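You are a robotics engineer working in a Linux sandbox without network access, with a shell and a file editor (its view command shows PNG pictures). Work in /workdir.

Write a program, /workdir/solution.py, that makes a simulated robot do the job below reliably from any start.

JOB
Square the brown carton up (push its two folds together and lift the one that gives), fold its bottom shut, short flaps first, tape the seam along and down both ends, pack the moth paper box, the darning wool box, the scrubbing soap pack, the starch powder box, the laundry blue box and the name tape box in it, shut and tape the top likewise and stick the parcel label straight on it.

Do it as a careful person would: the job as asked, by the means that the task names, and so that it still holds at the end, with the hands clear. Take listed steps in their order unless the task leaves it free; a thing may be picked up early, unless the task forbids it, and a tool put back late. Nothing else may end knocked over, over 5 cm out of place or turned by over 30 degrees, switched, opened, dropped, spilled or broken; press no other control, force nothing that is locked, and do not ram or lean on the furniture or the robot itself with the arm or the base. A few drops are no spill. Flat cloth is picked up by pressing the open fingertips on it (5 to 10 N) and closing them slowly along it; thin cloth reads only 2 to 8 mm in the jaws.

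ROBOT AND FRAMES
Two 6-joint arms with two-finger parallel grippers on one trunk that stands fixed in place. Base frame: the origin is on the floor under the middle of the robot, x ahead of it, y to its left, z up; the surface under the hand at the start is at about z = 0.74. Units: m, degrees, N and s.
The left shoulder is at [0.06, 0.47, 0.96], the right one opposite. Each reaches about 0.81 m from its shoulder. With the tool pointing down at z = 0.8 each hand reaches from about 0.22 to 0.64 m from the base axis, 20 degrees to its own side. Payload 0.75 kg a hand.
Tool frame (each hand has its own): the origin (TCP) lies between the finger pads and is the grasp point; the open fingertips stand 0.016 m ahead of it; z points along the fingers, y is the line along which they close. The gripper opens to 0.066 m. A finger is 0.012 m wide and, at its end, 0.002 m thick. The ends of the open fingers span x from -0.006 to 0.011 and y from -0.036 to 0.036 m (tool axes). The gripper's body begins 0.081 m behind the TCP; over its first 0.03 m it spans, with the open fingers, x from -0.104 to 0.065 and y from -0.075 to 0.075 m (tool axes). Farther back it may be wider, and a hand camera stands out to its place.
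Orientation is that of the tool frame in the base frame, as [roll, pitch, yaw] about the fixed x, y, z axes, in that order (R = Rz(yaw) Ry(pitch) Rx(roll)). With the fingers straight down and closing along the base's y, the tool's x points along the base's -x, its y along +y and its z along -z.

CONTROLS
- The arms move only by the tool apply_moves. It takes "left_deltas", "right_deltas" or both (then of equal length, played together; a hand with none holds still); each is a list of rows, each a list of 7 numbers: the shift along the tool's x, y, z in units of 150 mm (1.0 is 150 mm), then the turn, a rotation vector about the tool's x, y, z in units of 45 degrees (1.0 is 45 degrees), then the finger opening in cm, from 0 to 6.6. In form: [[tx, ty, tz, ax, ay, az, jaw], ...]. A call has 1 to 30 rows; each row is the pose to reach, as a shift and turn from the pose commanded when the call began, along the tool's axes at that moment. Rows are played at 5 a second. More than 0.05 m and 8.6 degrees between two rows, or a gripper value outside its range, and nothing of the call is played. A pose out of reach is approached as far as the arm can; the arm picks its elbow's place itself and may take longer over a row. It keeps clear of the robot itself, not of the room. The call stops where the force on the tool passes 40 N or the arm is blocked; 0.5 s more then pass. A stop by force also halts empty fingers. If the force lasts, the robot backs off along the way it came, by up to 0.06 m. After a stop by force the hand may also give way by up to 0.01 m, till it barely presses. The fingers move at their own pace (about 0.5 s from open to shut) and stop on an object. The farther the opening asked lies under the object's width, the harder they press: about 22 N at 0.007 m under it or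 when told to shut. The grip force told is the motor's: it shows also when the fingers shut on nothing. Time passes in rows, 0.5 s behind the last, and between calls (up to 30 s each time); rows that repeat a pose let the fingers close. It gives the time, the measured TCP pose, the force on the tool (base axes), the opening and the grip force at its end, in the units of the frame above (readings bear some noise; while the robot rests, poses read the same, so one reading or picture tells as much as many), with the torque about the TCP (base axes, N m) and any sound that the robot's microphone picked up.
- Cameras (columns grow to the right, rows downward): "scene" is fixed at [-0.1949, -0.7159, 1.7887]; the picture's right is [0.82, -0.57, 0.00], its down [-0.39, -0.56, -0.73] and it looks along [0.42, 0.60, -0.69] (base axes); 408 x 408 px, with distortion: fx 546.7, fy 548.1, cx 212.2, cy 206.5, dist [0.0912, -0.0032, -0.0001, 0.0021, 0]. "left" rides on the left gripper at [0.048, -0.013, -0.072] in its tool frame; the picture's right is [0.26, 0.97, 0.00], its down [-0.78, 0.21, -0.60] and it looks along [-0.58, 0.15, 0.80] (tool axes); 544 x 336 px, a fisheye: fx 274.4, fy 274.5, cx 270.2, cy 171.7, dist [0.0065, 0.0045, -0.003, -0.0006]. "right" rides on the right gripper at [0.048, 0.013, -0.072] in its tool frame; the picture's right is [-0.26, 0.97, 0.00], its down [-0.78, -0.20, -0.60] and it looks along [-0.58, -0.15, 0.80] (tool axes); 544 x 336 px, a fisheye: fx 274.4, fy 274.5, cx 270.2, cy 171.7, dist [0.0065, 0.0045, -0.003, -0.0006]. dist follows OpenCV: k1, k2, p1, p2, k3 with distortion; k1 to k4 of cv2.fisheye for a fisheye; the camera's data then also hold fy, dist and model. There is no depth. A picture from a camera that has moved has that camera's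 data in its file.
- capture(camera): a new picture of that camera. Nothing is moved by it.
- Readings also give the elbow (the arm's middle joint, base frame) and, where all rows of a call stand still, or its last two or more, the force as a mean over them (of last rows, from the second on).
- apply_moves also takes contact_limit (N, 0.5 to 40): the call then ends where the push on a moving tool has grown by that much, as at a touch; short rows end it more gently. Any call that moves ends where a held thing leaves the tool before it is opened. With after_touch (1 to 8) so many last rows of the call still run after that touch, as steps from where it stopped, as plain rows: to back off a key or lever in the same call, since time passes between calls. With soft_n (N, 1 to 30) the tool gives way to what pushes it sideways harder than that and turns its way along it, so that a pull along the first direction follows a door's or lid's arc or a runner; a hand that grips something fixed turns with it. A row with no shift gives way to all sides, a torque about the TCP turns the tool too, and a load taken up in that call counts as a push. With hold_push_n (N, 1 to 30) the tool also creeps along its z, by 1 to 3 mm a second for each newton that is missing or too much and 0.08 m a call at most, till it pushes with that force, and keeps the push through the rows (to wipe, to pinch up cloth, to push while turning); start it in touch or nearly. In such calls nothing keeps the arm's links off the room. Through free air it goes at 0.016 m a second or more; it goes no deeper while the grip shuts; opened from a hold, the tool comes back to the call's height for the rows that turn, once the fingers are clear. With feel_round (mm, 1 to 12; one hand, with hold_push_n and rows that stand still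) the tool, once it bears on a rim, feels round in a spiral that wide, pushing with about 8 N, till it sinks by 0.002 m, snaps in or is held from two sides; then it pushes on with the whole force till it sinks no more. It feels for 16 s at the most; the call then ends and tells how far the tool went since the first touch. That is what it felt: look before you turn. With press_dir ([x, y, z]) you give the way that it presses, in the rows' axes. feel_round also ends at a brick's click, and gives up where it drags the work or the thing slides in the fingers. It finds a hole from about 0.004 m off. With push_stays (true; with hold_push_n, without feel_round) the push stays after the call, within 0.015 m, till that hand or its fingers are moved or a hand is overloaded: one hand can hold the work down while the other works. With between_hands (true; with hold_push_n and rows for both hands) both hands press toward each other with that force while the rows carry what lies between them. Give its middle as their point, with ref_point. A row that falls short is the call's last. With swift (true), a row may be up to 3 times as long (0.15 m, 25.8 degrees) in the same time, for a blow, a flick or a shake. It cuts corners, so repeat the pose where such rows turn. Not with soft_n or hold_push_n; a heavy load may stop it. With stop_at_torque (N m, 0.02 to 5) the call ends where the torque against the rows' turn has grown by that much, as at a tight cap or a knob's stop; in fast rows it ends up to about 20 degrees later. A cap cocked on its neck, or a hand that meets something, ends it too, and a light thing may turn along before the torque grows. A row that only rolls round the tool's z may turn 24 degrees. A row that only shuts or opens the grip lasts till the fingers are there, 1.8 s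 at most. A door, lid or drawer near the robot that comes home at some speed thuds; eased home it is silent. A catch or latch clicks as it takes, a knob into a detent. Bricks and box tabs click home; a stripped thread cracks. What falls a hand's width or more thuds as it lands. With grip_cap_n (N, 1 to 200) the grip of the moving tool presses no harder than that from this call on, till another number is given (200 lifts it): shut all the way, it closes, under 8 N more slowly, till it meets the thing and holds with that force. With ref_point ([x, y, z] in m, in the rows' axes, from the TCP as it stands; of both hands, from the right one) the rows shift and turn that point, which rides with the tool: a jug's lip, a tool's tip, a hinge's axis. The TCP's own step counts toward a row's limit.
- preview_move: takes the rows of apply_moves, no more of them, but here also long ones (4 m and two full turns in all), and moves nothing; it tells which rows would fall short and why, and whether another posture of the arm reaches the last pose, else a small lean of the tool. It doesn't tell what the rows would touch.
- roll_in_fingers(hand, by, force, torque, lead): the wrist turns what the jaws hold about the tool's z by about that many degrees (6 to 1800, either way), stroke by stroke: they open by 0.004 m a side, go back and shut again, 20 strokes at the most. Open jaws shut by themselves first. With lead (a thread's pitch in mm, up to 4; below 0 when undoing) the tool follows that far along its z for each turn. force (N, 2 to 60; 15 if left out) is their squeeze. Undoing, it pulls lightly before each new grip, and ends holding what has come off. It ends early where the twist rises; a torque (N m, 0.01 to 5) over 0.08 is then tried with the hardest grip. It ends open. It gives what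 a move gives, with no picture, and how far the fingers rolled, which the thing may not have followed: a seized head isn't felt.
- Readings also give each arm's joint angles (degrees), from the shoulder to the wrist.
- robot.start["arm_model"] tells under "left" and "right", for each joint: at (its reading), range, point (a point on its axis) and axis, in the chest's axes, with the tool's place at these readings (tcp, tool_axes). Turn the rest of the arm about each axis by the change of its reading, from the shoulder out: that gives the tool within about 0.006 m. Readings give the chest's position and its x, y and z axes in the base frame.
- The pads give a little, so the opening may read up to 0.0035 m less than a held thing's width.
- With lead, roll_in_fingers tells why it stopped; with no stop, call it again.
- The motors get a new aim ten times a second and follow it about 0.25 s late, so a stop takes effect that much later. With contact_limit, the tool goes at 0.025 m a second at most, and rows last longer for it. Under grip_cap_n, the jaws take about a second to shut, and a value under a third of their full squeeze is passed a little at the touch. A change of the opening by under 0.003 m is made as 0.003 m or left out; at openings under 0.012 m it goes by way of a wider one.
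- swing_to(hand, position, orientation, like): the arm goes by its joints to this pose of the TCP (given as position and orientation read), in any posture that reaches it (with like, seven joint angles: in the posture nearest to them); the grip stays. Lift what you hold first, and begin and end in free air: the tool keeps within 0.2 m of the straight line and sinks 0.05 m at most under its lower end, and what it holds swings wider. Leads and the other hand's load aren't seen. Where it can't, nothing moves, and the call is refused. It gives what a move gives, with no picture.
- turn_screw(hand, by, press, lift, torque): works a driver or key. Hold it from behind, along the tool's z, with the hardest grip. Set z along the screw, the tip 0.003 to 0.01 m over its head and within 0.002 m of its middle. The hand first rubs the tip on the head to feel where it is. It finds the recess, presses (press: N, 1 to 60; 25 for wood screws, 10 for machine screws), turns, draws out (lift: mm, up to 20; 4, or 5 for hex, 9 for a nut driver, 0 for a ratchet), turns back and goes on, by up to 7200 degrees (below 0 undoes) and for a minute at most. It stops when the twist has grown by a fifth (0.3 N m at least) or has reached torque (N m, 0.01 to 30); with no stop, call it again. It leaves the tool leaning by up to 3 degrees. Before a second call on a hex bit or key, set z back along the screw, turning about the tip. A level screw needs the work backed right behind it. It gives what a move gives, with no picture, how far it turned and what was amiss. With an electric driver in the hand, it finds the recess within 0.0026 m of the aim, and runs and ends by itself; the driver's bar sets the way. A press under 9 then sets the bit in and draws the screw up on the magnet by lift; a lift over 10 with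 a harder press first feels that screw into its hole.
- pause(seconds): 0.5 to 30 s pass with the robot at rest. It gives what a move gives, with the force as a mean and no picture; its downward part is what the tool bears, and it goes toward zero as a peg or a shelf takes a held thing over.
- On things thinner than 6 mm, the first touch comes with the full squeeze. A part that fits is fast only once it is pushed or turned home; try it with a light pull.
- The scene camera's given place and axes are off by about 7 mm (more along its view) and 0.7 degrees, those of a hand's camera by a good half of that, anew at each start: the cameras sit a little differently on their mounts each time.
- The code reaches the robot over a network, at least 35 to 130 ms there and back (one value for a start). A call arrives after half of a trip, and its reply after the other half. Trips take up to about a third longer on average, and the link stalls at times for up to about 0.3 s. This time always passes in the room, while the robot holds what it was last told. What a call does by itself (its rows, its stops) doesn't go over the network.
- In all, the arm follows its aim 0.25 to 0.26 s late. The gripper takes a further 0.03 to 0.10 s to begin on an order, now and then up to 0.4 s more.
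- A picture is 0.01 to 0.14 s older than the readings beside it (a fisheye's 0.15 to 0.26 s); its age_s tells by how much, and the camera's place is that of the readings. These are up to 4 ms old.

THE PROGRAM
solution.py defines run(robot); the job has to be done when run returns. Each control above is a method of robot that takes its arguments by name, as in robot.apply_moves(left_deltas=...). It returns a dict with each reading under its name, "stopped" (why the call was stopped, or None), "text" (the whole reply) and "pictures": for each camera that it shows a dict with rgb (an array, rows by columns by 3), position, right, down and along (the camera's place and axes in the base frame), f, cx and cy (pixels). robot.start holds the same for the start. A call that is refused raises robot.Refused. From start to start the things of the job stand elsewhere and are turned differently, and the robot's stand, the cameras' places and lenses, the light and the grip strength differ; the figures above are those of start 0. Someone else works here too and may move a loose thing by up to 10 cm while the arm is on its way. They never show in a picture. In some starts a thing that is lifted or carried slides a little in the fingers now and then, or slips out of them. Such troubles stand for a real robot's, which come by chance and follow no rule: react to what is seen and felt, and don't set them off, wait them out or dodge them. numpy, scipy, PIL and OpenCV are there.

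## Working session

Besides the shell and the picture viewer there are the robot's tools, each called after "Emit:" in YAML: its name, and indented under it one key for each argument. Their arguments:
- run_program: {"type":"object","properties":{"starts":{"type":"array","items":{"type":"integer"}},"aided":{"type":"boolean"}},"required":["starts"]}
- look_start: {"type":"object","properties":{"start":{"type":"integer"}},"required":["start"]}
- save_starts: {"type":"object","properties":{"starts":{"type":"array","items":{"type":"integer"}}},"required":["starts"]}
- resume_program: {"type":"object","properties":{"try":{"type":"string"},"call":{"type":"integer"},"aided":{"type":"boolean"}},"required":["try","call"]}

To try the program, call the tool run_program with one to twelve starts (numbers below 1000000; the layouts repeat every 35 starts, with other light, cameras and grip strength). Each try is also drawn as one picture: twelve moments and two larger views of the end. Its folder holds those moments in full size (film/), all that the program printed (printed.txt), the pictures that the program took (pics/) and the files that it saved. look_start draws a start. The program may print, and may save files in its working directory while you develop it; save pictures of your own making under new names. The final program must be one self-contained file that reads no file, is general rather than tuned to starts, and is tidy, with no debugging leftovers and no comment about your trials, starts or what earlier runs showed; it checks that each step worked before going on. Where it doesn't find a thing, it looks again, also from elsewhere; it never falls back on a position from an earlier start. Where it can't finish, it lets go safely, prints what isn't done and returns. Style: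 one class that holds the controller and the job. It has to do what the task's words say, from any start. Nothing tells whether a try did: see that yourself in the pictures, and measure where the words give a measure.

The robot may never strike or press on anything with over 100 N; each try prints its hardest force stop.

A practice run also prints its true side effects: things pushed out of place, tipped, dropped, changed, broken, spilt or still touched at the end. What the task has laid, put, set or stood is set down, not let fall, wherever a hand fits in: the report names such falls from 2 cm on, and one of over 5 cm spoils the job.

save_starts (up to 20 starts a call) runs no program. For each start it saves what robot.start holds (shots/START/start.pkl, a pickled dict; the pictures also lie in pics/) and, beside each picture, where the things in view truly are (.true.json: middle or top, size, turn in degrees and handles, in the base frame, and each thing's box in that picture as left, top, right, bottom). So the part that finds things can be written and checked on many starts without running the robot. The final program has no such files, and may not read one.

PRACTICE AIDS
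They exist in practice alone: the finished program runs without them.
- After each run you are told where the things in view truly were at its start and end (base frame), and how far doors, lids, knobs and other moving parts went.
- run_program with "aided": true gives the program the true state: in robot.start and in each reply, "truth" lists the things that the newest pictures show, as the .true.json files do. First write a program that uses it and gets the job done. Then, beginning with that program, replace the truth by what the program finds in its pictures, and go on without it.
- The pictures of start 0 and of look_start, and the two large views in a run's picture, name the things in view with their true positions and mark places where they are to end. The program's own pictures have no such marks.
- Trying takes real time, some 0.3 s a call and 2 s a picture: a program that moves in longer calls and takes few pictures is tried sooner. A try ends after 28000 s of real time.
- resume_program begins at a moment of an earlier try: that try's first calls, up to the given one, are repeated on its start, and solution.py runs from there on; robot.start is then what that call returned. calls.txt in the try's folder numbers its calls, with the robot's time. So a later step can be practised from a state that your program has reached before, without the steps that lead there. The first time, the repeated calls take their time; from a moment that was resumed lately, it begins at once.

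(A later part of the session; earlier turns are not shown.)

View /workdir/tmp/m.png

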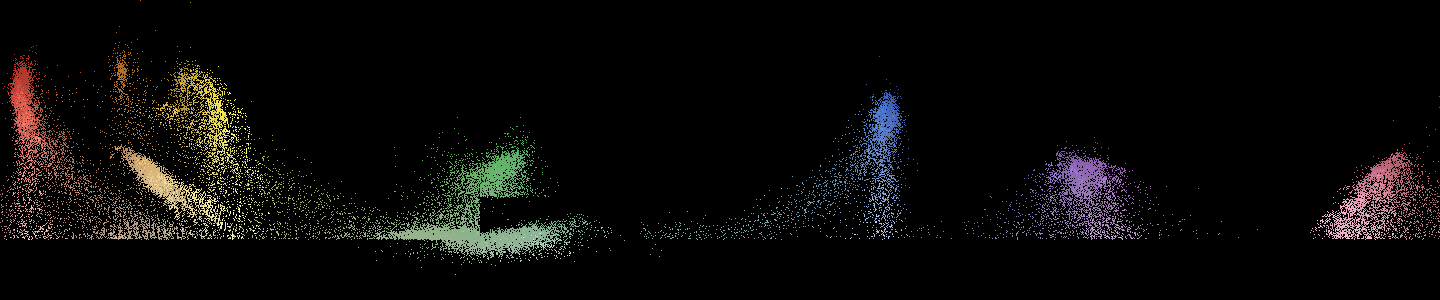

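```bash
cd /workdir && wc -l src/*.py dev/*.py && cat src/00_head.py src/10_arm.py
```

```text
   86 src/00_head.py
  117 src/10_arm.py
  127 src/20_camera.py
   34 src/30_models.py
  211 src/40_control.py
   42 src/50_sight.py
  251 dev/exp.py
   23 dev/lay.py
  243 dev/lib.py
   18 dev/mont.py
   32 dev/off.py
   69 dev/tail.py
   23 dev/truepose.py
 1276 total
"""Square up, tape, pack, shut and label a carton with two arms."""
import itertools
from collections import namedtuple
from types import SimpleNamespace

import cv2
import numpy as np
from scipy.spatial.transform import Rotation

HANDS = ("left", "right")
OTHER = {"left": "right", "right": "left"}
UP = np.array([0.0, 0.0, 1.0])
TABLE = 0.74

# A waypoint: TCP position, tool axes, opening (cm) and wanted push (N). None keeps the last value.
Aim = namedtuple("Aim", "p R jaw push", defaults=(None, None, None, None))


class Failed(Exception):
    """A step of the job did not work."""


# ---------------------------------------------------------------- geometry

def vec(*values):
    return np.array(values, float)


def unit(v):
    return np.asarray(v, float) / np.linalg.norm(v)


def turn(axis, degrees):
    return cv2.Rodrigues(unit(axis) * np.radians(degrees))[0]


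def rx(degrees):
    return turn((1, 0, 0), degrees)


def ry(degrees):
    return turn((0, 1, 0), degrees)


def rz(degrees):
    return turn((0, 0, 1), degrees)


def rotvec(R):
    """Rotation vector in degrees."""
    return np.degrees(Rotation.from_matrix(R).as_rotvec())


def from_rotvec(degrees):
    return cv2.Rodrigues(np.radians(np.asarray(degrees, float)))[0]


def axes(z, y):
    """Tool axes with the fingers along z, closing as nearly as possible along y."""
    z = unit(z)
    y = unit(y - z * np.dot(y, z))
    return np.column_stack([np.cross(y, z), y, z])


def sind(degrees):
    return np.sin(np.radians(degrees))


def cosd(degrees):
    return np.cos(np.radians(degrees))


def wrap(degrees, period=360):
    return (degrees + period / 2) % period - period / 2


def heading(v):
    return np.degrees(np.arctan2(v[1], v[0]))


def aim(point, R, offset, jaw=None, push=None):
    """The waypoint that puts the tool's point `offset` at `point`."""
    return Aim(point - R @ np.asarray(offset, float), R, jaw, push)


DOWN = axes(-UP, vec(0, 1, 0))


# ---------------------------------------------------------------- arm model

SIDE = {"left": -1, "right": 1}
SHOULDER = {hand: vec(0.06, -0.47 * side, 0.96) for hand, side in SIDE.items()}
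UPPER_ARM, FOREARM, WRIST_TO_TCP, ELBOW_OFFSET = 0.3059, 0.3, 0.2, 11.31
REACH = 0.601
JOINT_MIN, JOINT_MAX = vec(-175, -104, 2, -175, -105, -175), vec(175, 70, 178, 175, 126, 175)
JOINT_STIFFNESS = vec(86, 290, 300, 45, 93, 20)
JOINT_FRICTION, FRICTION_PER_SAG = vec(0.28, 0.21, 0.57, 0.19, 0.2, 0.41), vec(0, 0.45, 0, 1, 0, 0)
SLACK = vec(1.5, 1.8, 1.45, 0.4, 0.2, 0.5)  # share of the friction that a small reversal has to overcome


def links(hand, q):
    """TCP, tool axes, elbow, wrist and the six joint axes."""
    side = SIDE[hand]
    waist = rz(side * q[0])
    elbow = SHOULDER[hand] + waist @ ry(q[1] + ELBOW_OFFSET)[:, 2] * UPPER_ARM
    forearm = waist @ ry(q[1] + q[2])
    wrist = elbow + forearm[:, 2] * FOREARM
    rolled = forearm @ rz(side * q[3])
    R = rolled @ ry(q[4]) @ rz(side * q[5])
    hinges = np.array([side * UP, waist[:, 1], waist[:, 1], side * forearm[:, 2], rolled[:, 1], side * R[:, 2]])
    return wrist + R[:, 2] * WRIST_TO_TCP, R, elbow, wrist, hinges


def forward(hand, q):
    return links(hand, q)[:2]


def stretch(hand, p, R):
    """Distance from the shoulder to the wrist."""
    return np.linalg.norm(p - R[:, 2] * WRIST_TO_TCP - SHOULDER[hand])


def postures(hand, p, R):
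    """Both wrist postures for a pose; a pose out of reach is drawn in."""
    side = SIDE[hand]
    w = p - R[:, 2] * WRIST_TO_TCP - SHOULDER[hand]
    d = np.clip(np.linalg.norm(w), 0.06, REACH)
    waist, dip = heading(w), np.degrees(np.arctan2(np.hypot(w[0], w[1]), w[2]))
    upper = np.degrees(np.arccos((UPPER_ARM ** 2 + d * d - FOREARM ** 2) / (2 * UPPER_ARM * d)))
    lower = np.degrees(np.arccos((FOREARM ** 2 + d * d - UPPER_ARM ** 2) / (2 * FOREARM * d)))
    shoulder = dip - upper - ELBOW_OFFSET
    M = (rz(waist) @ ry(dip + lower)).T @ R
    bend = np.degrees(np.arccos(np.clip(M[2, 2], -1, 1)))
    roll, twist = heading(M[:, 2]), np.degrees(np.arctan2(M[2, 1], -M[2, 0]))
    return [vec(side * waist, shoulder, dip + lower - shoulder, side * wrap(roll + flip), sign * bend,
                side * wrap(twist + flip)) for sign, flip in ((1, 0), (-1, 180))]


def nearest(hand, q, p, R):
    """The joint angles for a pose that follow on from q."""
    return min((q + wrap(other - q) for other in postures(hand, p, R)), key=lambda other: np.abs(other - q).sum())


def margin(q):
    return min((q - JOINT_MIN).min(), (JOINT_MAX - q).min())


def ease(hand, start, path):
    """How well the arm follows a path from these joint angles: 1 is with ease, below 0 it cannot."""
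    q, least = start, 1.0
    for a, b in zip([path[0], *path], path):
        spin = rotvec(a.R.T @ b.R)
        count = 1 + int(max(np.linalg.norm(b.p - a.p) / 0.04, np.linalg.norm(spin) / 12))
        for t in np.arange(1, count + 1) / count:
            p, R = a.p + t * (b.p - a.p), a.R @ from_rotvec(t * spin)
            q = nearest(hand, q, p, R)
            least = min(least, margin(q) / 10, (abs(q[4]) - 6) / 10, (REACH - 0.002 - stretch(hand, p, R)) / 0.02)
    return least


def posture(hand, path):
    """The ease of a path and the joint angles to begin it with; the wrist bent forward is preferred."""
    options = []
    for q in postures(hand, path[0].p, path[0].R):
        options.append((ease(hand, q, path), q))
        if options[-1][0] > 0.8:
            break
    return max(options, key=lambda option: option[0] + 0.1 * (option[1][4] > 0))


def yielding(hand, q, force, offset=(0, 0, 0)):
    """How far the joints give, in degrees, to a force on the tool's point `offset`."""
    p, R, elbow, wrist, hinges = links(hand, q)
    levers = p + R @ np.asarray(offset, float) - np.array([SHOULDER[hand]] * 2 + [elbow] + [wrist] * 3)
    return np.degrees(np.cross(hinges, levers) @ force / JOINT_STIFFNESS)


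def sag(hand, q):
    """How far the joints give, in degrees, to the arm's own weight."""
    _, R, elbow, wrist, hinges = links(hand, q)
    shoulder, z = SHOULDER[hand], R[:, 2]
    levers = np.array([UP, 0.86 * (elbow - shoulder) + 2.06 * (wrist - shoulder) + 0.25 * z,
                       1.74 * (wrist - elbow), 0.5 * z, 0.37 * z, UP])
    return np.einsum("ij,ij->i", hinges, np.cross(levers, -UP))


# Corners of the hand in its tool frame: fingertips, finger rail, both cameras and the wrist.
HULL = np.array([(0.003, y, 0.016) for y in (-0.036, 0.036)] + [(0, 0, -0.03)]
                + [(x, y, z) for x in (-0.034, 0.019) for y in (-0.075, 0, 0.075) for z in (-0.072, -0.105)]
                + [(x, y, z) for x, zs in ((-0.104, (-0.087, -0.13)), (0.065, (-0.065, -0.1)))
                   for y in (-0.025, 0.025) for z in zs]
                + [(x, y, z) for x in (-0.03, 0.03) for y in (-0.035, 0.035) for z in (-0.16, -0.23)])
READY = vec(0, -25, 110)
JOINT_SWEEP = vec(1, 1, 1, 0.5, 0.5, 0.25)


class Block(namedtuple("Block", "centre yaw size top")):
    """An upright block that stands in the arms' way."""

    def distance(self, points):
        flat = np.abs((points[:, :2] - self.centre[:2]) @ rz(self.yaw)[:2, :2]) - np.asarray(self.size) / 2
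        beyond = np.column_stack([flat, points[:, 2] - self.top])
        return (np.linalg.norm(np.maximum(beyond, 0), axis=1) + np.minimum(beyond.max(axis=1), 0)).min()
```

```bash
cd /workdir && cat src/20_camera.py src/30_models.py src/40_control.py src/50_sight.py
```

```text
# ---------------------------------------------------------------- hand cameras

ITEMS = {"moth paper box": (0.09, 0.054, 0.024), "darning wool box": (0.088, 0.05, 0.03),
         "scrubbing soap pack": (0.085, 0.052, 0.034), "starch powder box": (0.08, 0.05, 0.038),
         "laundry blue box": (0.075, 0.048, 0.03), "name tape box": (0.07, 0.042, 0.026)}
# How far an arm may truly be from its readings: six joints (degrees), its camera's place (mm) and axes (degrees).
FAULT_SPREAD = vec(2, 0.7, 1, 4, 2.5, 2, 3, 3, 3, 0.3, 0.3, 0.3)
GRID = np.s_[2::4, 2::4]


def grown(mask, size):
    return cv2.dilate(mask.astype(np.uint8), np.ones((size, size), np.uint8)) > 0


def shrunk(mask, size):
    return ~grown(~mask, size)


def colours(rgb):
    """Masks of the things' colours, and of the dark grey of the robot, which may hide them."""
    h, s, v = cv2.split(cv2.cvtColor(cv2.GaussianBlur(rgb.astype(np.float32) / 255, (3, 3), 0.7), cv2.COLOR_RGB2HSV))

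    def tone(first, last, saturation, value=0.2):
        return ((h - first) % 360 < (last - first) % 360) & (s > saturation) & (v > value)

    green, white, red = tone(80, 180, 0.09), (s < 0.16) & (v > 0.62), tone(350, 14, 0.45)
    vivid = green & (s > (np.median(s[green]) if green.any() else 0.2) + 0.11)
    tape = tone(20, 44, 0.62, 0.25)
    items = (vivid, tone(245, 300, 0.2), tone(46, 80, 0.52) | tone(56, 80, 0.38), tone(315, 2, 0.17, 0.3),
             tone(195, 240, 0.3), red)
    masks = {name: mask | white & ~green & grown(mask, 7) for name, mask in zip(ITEMS, items)}
    masks.update(table=green & ~vivid, white=white & ~green, tape=tape, gun=red | tone(14, 44, 0.58),
                 carton=tone(24, 60, 0.24, 0.27) & ~items[2],
                 grey=grown(shrunk((v < 0.56) & (s < 0.27) & ~green | (v < 0.15), 5), 5))
    return masks


def view_of(hand, q, picture):
    """A picture with its camera's place in the tool frame; q are the joint angles as they read."""
    p, R = forward(hand, q)
    camera = Rotation.from_matrix(np.column_stack([picture[key] for key in ("right", "down", "along")])).as_matrix()
    view = SimpleNamespace(hand=hand, q=q, eye=R.T @ (picture["position"] - p), mount=R.T @ camera, outlines={},
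                           lens=np.array([[picture["f"], 0, picture["cx"]], [0, picture["fy"], picture["cy"]], [0, 0, 1]]),
                           dist=np.asarray(picture["dist"], float), masks=colours(picture["rgb"]))
    rows, columns = np.indices(picture["rgb"].shape[:2])
    view.rays = rays(view, np.stack([columns[GRID], rows[GRID]], axis=-1))
    return view


def place(view, fault):
    """Set the true place and axes of the view's camera."""
    p, R = forward(view.hand, view.q + fault[:6])
    view.origin, view.axes = p + R @ (view.eye + fault[6:9] / 1000), R @ from_rotvec(fault[9:]) @ view.mount
    return view


def rays(view, pixels):
    """Directions of pixels in the camera's axes."""
    flat = cv2.fisheye.undistortPoints(np.asarray(pixels, float).reshape(-1, 1, 2), view.lens, view.dist)[:, 0]
    directions = np.column_stack([flat, np.ones(len(flat))])
    return directions / np.linalg.norm(directions, axis=1, keepdims=True)


def project(view, points):
    """Pixels of points given in the base frame."""
    x, y, z = np.moveaxis((np.asarray(points) - view.origin) @ view.axes, -1, 0)
    radius = np.hypot(x, y) + 1e-12
    angle = np.minimum(np.arctan2(radius, z), 1.5)
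    scale = angle * np.polyval([*view.dist[::-1], 1], angle ** 2) / radius
    return np.stack([x * scale, y * scale], axis=-1) * np.diag(view.lens)[:2] + view.lens[:2, 2]


def shows(view, colour, points):
    """Which points show a colour, and which can be seen at all."""
    column, row = np.moveaxis(np.rint(project(view, points)).astype(int), -1, 0)
    height, width = view.masks[colour].shape
    inside = (column >= 0) & (column < width) & (row >= 0) & (row < height)
    column, row = column * inside, row * inside
    return inside & view.masks[colour][row, column], inside & ~view.masks["grey"][row, column]


def blobs(view, colour):
    """Contours of a colour's patches, the largest first."""
    mask = shrunk(grown(view.masks[colour], 3), 3).astype(np.uint8)
    contours = cv2.findContours(mask, cv2.RETR_EXTERNAL, cv2.CHAIN_APPROX_NONE)[0]
    return sorted((c[:, 0] for c in contours if cv2.contourArea(c) > 60), key=cv2.contourArea, reverse=True)


def outline(view, colour):
    """Rays along the borders of a colour, less those where the robot or the picture's edge cuts it off."""
    if colour not in view.outlines:
        cut = np.pad(grown(view.masks["grey"] & (colour != "white"), 7)[3:-3, 3:-3], 3, constant_values=True)
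        pixels = [np.zeros((0, 2))]
        for contour in blobs(view, colour):
            along = np.roll(contour, -2, axis=0) - np.roll(contour, 2, axis=0)
            outward = along[:, ::-1] * (-1, 1) / (np.linalg.norm(along, axis=1, keepdims=True) + 1e-9)
            pixels.append((contour + 0.45 * outward)[~cut[contour[:, 1], contour[:, 0]]][::2])
        pixels = np.vstack(pixels)
        view.outlines[colour] = rays(view, pixels) if len(pixels) else np.zeros((0, 3))
    return view.outlines[colour]


def beyond(view, solids, directions):
    """How many pixels the rays pass outside the silhouette of some convex solids; negative inside."""
    distances = []
    for corners in solids:
        corners = (corners - view.origin) @ view.axes
        middle = unit(corners.mean(axis=0))
        flat = corners[:, :2] - np.outer(corners @ middle, middle[:2])
        hull = corners[cv2.convexHull(np.float32(flat / np.maximum(corners @ middle, 1e-3)[:, None]), returnPoints=False)[:, 0]]
        planes = np.cross(hull, np.roll(hull, -1, axis=0))
        planes /= np.linalg.norm(planes, axis=1, keepdims=True) * -np.sign(planes.sum(axis=0) @ middle) + 1e-15
        distances.append((directions @ planes.T).max(axis=1))
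    return np.min(distances, axis=0) * view.lens[0, 0]


def adjust(residuals, start, spread, scales=(16, 8, 8, 4, 4, 2, 2, 1, 1, 1)):
    """Robust least squares on pixel residuals, held near `start` by the given spreads."""
    x = np.array(start, float)
    for scale in scales:
        now = residuals(x)
        slopes = np.column_stack([(residuals(x + step) - now) / 0.01 for step in np.diag(0.01 * spread)])
        weighted = slopes.T * (0.1 / scale ** 2 / (1 + (now / (2 * scale)) ** 2) ** 2)
        x -= spread * np.linalg.solve(weighted @ slopes + np.eye(len(x)), weighted @ now + (x - start) / spread)
    return x


# ---------------------------------------------------------------- the things' shapes

CUBE = np.array(list(itertools.product((0, 1), repeat=3)), float)
LONG, SHORT, HEIGHT, FLAP, CARD = 0.24, 0.17, 0.101, 0.0855, 0.0035
# The carton's axes run along its long walls, from its bottom to its top, and from its front to its back wall.
LYING, INVERTED, UPRIGHT = np.eye(3), rx(-90), rx(90)


def cuboid(size, centre=(0, 0, 0)):
    return (CUBE - 0.5) * size + centre


def carton_plates(attitude, wall=90, bottom=(0, 0), top=(0, 0)):
    """Walls and flaps of the carton as it rests on z = 0; the flaps' angles are given as (short, long)."""
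    long_side, short_side, axis = vec(LONG, 0, 0), SHORT * vec(cosd(wall), 0, sind(wall)), vec(0, 1, 0)
    corner, plates = -(long_side + short_side) / 2, []
    for index, side in enumerate((long_side, short_side, -long_side, -short_side)):
        along, is_long = unit(side), index % 2 == 0
        out = np.cross(axis, along)
        plates.append(corner - axis * HEIGHT / 2 + CUBE @ [side, axis * HEIGHT, out * CARD])
        for end, angle in ((-axis, bottom[is_long]), (axis, top[is_long])):
            hinge = corner + along * 0.004 + out * CARD / 2 + end * (HEIGHT / 2 - (0 if is_long else CARD))
            reach, face = end * cosd(angle) - out * sind(angle), out * cosd(angle) + end * sind(angle)
            plates.append(hinge - face * CARD / 2 + CUBE @ [side - along * 0.008, reach * FLAP, face * CARD])
        corner = corner + side
    plates = np.array(plates) @ attitude.T
    return plates - UP * plates[..., 2].min()


def set_down(solids, x, y, yaw):
    R = rz(yaw)
    return [corners @ R.T + (x, y, TABLE) for corners in solids]


class Packer:
    """The controller of both arms and the steps of the job."""

    def __init__(self, robot):
        self.robot = robot
        self.now = robot.start
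        self.arm = {hand: SimpleNamespace(jaw=6.6, load=None, held=np.zeros((0, 3)), fault=np.zeros(12))
                    for hand in HANDS}
        self.blocks = {"table": Block(vec(0.6, 0), 0, (3, 3), TABLE + 0.06),
                       "stand": Block(vec(-0.2, 0), 0, (0.76, 1.4), TABLE + 0.1),
                       "board": Block(vec(0.9, 0), 0, (0.44, 1.0), TABLE + 0.33)}
        self.cameras = {}
        for hand in HANDS:
            self.rest(hand)
            if hand in self.now.get("pictures", {}):
                view = view_of(hand, self.reading(hand), self.now["pictures"][hand])
                self.cameras[hand] = view.eye, view.mount

    # ------------------------------------------------------------ motion

    def call(self, name, **arguments):
        reply = getattr(self.robot, name)(**arguments)
        if "left_position" in reply:
            self.now = reply
        return reply

    def reading(self, hand):
        """The joint angles as they read; the tool's pose tells them more finely."""
        q = np.delete(vec(*self.now[hand + "_joint angles"]), 2)
        R = Rotation.from_euler("xyz", self.now[hand + "_orientation"], degrees=True).as_matrix()
        return nearest(hand, q, vec(*self.now[hand + "_position"]), R) if abs(q[4]) > 8 else q

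    def joints(self, hand):
        return self.reading(hand) + self.arm[hand].fault[:6]

    def pose(self, hand):
        return forward(hand, self.joints(hand))

    def point(self, hand, offset):
        p, R = self.pose(hand)
        return p + R @ np.asarray(offset, float)

    def width(self, hand):
        return self.now[hand + "_width"]

    def rest(self, hand):
        """Take the place where the arm has come to rest as its goal."""
        arm = self.arm[hand]
        arm.p, arm.R = self.pose(hand)
        arm.q, arm.push, arm.way, arm.trim = self.joints(hand), np.zeros(3), np.zeros(6), np.zeros(6)
        arm.command = self.lead(hand, arm.q, arm.way, arm.push)

    def lead(self, hand, q, way, push):
        """The pose to command so that the soft joints come to rest at q and press with `push`."""
        arm = self.arm[hand]
        give = sag(hand, q)
        if arm.load is not None:
            give = give + yielding(hand, q, -UP * arm.load[0], arm.load[1])
        friction = JOINT_FRICTION + FRICTION_PER_SAG * np.abs(give)
        return forward(hand, q - arm.fault[:6] - give + way * friction + yielding(hand, q, push) + arm.trim)

    def play(self, tracks, **options):
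        """Play rows of (joint angles, opening, push) for one or both hands; tells why they were stopped."""
        commands = {hand: [] for hand in tracks}
        for rows in zip(*tracks.values()):
            last = {hand: (commands[hand] or [self.arm[hand].command])[-1] for hand in tracks}
            goal = {}
            for hand, (q, jaw, push) in zip(tracks, rows):
                arm = self.arm[hand]
                arm.way = np.clip(arm.way + np.clip(2 * (q - arm.q) / 0.3, -2, 2), -1, 1)
                arm.q, arm.jaw, arm.push = q, jaw, push
                goal[hand] = self.lead(hand, q, arm.way, push)
            spin = {hand: rotvec(last[hand][1].T @ goal[hand][1]) for hand in tracks}
            count = max(1 + int(max(np.linalg.norm(goal[hand][0] - last[hand][0]) / 0.049,
                                    np.linalg.norm(spin[hand]) / 8.4)) for hand in tracks)
            for hand in tracks:
                p, R = last[hand][:2]
                commands[hand] += [(p + t * (goal[hand][0] - p), R @ from_rotvec(t * spin[hand]), self.arm[hand].jaw)
                                   for t in np.arange(1, count + 1) / count]
        for first in range(0, len(next(iter(commands.values()))), 30):
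            rows = {}
            for hand in tracks:
                arm, part = self.arm[hand], commands[hand][first:first + 30]
                p, R = arm.command
                rows[hand + "_deltas"] = [[*map(float, R.T @ (there - p) / 0.15),
                                           *map(float, rotvec(R.T @ turned) / 45), float(jaw)]
                                          for there, turned, jaw in part]
                arm.command = part[-1][:2]
                arm.p, arm.R = forward(hand, arm.q)
            reply = self.call("apply_moves", **rows, **options)
            stopped = reply["stopped"] or ("out of reach" in reply["text"] and "out of reach")
            if stopped:
                for hand in tracks:
                    self.rest(hand)
                return stopped
        return None

    def move(self, left=None, right=None, step=0.03, swivel=5.5, **options):
        """Move one or both hands in straight lines through a waypoint each, or through lists of equal length."""
        paths = {hand: [path] if isinstance(path, Aim) else path
                 for hand, path in zip(HANDS, (left, right)) if path is not None}
        tracks = {hand: [] for hand in paths}
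        last = {hand: Aim(arm.p, arm.R, arm.jaw, arm.push) for hand, arm in self.arm.items() if hand in paths}
        for aims in zip(*paths.values()):
            goal = {hand: Aim(*(old if new is None else new for old, new in zip(last[hand], target)))
                    for hand, target in zip(paths, aims)}
            spin = {hand: rotvec(last[hand].R.T @ goal[hand].R) for hand in paths}
            count = max(1, *(int(np.ceil(max(np.linalg.norm(goal[hand].p - last[hand].p) / step,
                                             np.linalg.norm(spin[hand]) / swivel,
                                             np.linalg.norm(goal[hand].push - last[hand].push) / 3) - 1e-6))
                             for hand in paths))
            for hand, track in tracks.items():
                a, b = last[hand], goal[hand]
                for t in np.arange(1, count + 1) / count:
                    q = nearest(hand, track[-1][0] if track else self.arm[hand].q,
                                a.p + t * (b.p - a.p), a.R @ from_rotvec(t * spin[hand]))
                    track.append((q, b.jaw, a.push + t * (b.push - a.push)))
            last = goal
        return self.play(tracks, **options)

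    def go(self, hand, path, **options):
        return self.move(**{hand: path}, **options)

    def shift(self, hand, by, jaw=None, push=None, **options):
        return self.go(hand, Aim(self.arm[hand].p + by, None, jaw, push), **options)

    def room(self, hand, q):
        """How far the hand and what it holds stay from all else."""
        p, R = forward(hand, q)
        points = p + np.vstack([HULL, self.arm[hand].held]) @ R.T
        other = links(OTHER[hand], self.arm[OTHER[hand]].q)
        others = np.vstack([other[0] + np.vstack([HULL, self.arm[OTHER[hand]].held]) @ other[1].T,
                            np.linspace(other[2], other[3], 6)])
        return min(np.linalg.norm(points[:, None] - others, axis=2).min() - 0.03,
                   *(block.distance(points) for block in self.blocks.values()))

    def route(self, hand, goal):
        """Corners of a way through free air, in joint angles. The wrist is stretched in a step of its own."""
        start, ways = self.arm[hand].q, []
        for lifts in itertools.product((0, 12, 25, 40), repeat=2):
            first, last = (q - vec(0, np.clip(q[1] + 95, 0, lift), 0, 0, 0, 0) for q, lift in zip((start, goal), lifts))
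            if start[4] * goal[4] > 0:
                ways.append([start, first, last, goal])
            for station in (first[:3], last[:3], READY):
                before, after = (np.concatenate([station, q[3:]]) for q in (start, goal))
                if start[4] * goal[4] > 0:
                    ways.append([start, first, before, after, last, goal])
                    continue
                for q in (before, after):
                    bent = [vec(*q[:4], np.copysign(20, end[4]), q[5]) for end in (start, goal)]
                    ways.append([start, first, before, *bent, after, last, goal])
        wanted = min(0.03, self.room(hand, start) - 0.004, self.room(hand, goal) - 0.004)
        best = -np.inf, None
        for way in sorted(ways, key=lambda way: np.abs(np.diff(way, axis=0) * JOINT_SWEEP).max(axis=1).sum()):
            least = np.inf
            for q in (q for a, b in zip(way, way[1:])
                      for q in np.linspace(a, b, 2 + int(np.abs((b - a) * JOINT_SWEEP).max() / 4))):
                least = min(least, self.room(hand, q))
                if least <= best[0]:
                    break
            if least >= wanted:
                return way
            best = max(best, (least, way), key=lambda pair: pair[0])
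        return best[1]

    def travel(self, left=None, right=None):
        """Go through free air to given joint angles, a waypoint or the start of a path."""
        for hand, target in zip(HANDS, (left, right)):
            if target is None:
                continue
            arm = self.arm[hand]
            if not isinstance(target, np.ndarray):
                path = [target] if isinstance(target, Aim) else target
                target = posture(hand, path)[1]
                arm.jaw = arm.jaw if path[0].jaw is None else path[0].jaw
            arm.trim, track = np.zeros(6), []
            way = self.route(hand, target)
            for a, b in zip(way, way[1:]):
                poses = [forward(hand, q) for q in np.linspace(a, b, 13)]
                pace = max(max(np.linalg.norm(end[0] - begin[0]) / 0.044, np.linalg.norm(rotvec(begin[1].T @ end[1])) / 7.5)
                           for begin, end in zip(poses, poses[1:]))
                count = int(np.ceil(max(12 * pace, np.abs(b - a).max() / 8) - 1e-6))
                track += list(np.linspace(a, b, 1 + (7 if a[4] * b[4] < 0 else count)))[1:]
            stopped = self.play({hand: [(q, arm.jaw, np.zeros(3)) for q in track or [target]]})
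            if stopped:
                raise Failed(f"the {hand} arm was held up on its way: {stopped}")

    def settle(self, *hands, tolerance=0.0012, tries=2):
        """Take out what the joints lack of their goal."""
        for _ in range(tries):
            tracks = {}
            for hand in hands:
                arm = self.arm[hand]
                if np.linalg.norm(arm.p - self.pose(hand)[0]) > tolerance:
                    lack = arm.q - self.joints(hand)
                    lack[np.abs(lack) < 0.08] = 0
                    arm.way = np.clip(arm.way + SLACK * np.sign(lack), -1, 1)
                    arm.trim = np.clip(arm.trim + 0.8 * lack, -3, 3)
                    tracks[hand] = [(arm.q, arm.jaw, arm.push)] * 2
            if not tracks:
                return
            self.play(tracks)

    def grip(self, hand, jaw, rows=4, **options):
        return self.go(hand, [Aim(jaw=jaw)] * rows, **options)

    def touch(self, hand, by, limit=5):
        """Move until the tool meets something; tells whether it did."""
        return bool(self.shift(hand, by, step=0.004, contact_limit=limit))

    # ------------------------------------------------------------ seeing

    def capture(self, hand):
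        picture = self.call("capture", camera=hand)["pictures"][hand]
        return place(view_of(hand, self.reading(hand), picture), self.arm[hand].fault)

    def viewpoints(self, hand, target, distance, slants, turns, rolls):
        """Joint angles from which a hand's camera sees the target above the fingers."""
        eye, mount = self.cameras[hand]
        home = heading(SHOULDER[hand] - target)
        for slant, turned, roll in itertools.product(slants, turns, rolls):
            look = rz(home + turned) @ ry(slant) @ axes(-UP, vec(1, 0, 0)) @ rz(roll)
            R = look @ rx(-8) @ mount.T
            merit, q = posture(hand, [aim(target - distance * look[:, 2], R, eye)])
            if merit > 0.6 and self.room(hand, q) > 0.03:
                yield q

    def view_from(self, hand, q):
        self.arm[hand].jaw = 6.6
        self.travel(**{hand: q})
        self.go(hand, [Aim()] * 2)
        return self.capture(hand)

    def look(self, hand, target, distance=0.36, slants=(15, 30, 45), turns=(0, -30, 30)):
        """A view of the target from the posture that is nearest."""
        options = list(self.viewpoints(hand, target, distance, slants, turns, range(0, 360, 45)))
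        if not options:
            raise Failed(f"the {hand} camera has no view of {np.round(target, 2)}")
        return self.view_from(hand, min(options, key=lambda q: np.abs((q - self.arm[hand].q) * JOINT_SWEEP).max()))

    def tour(self, hand, target, count=9):
        """Views of the target from postures that differ as much as they can."""
        options = list(self.viewpoints(hand, target, 0.37, (5, 25, 42), (-70, -35, 0, 35, 70), range(0, 360, 30)))
        chosen = [self.arm[hand].q]
        for _ in range(count):
            chosen.append(max(options, key=lambda q: min(np.linalg.norm((q - other) * JOINT_SWEEP) for other in chosen)))
        chosen, views = chosen[1:], []
        while chosen:
            chosen.sort(key=lambda q: np.abs((q - self.arm[hand].q) * JOINT_SWEEP).max())
            views.append(self.view_from(hand, chosen.pop(0)))
        return views
```

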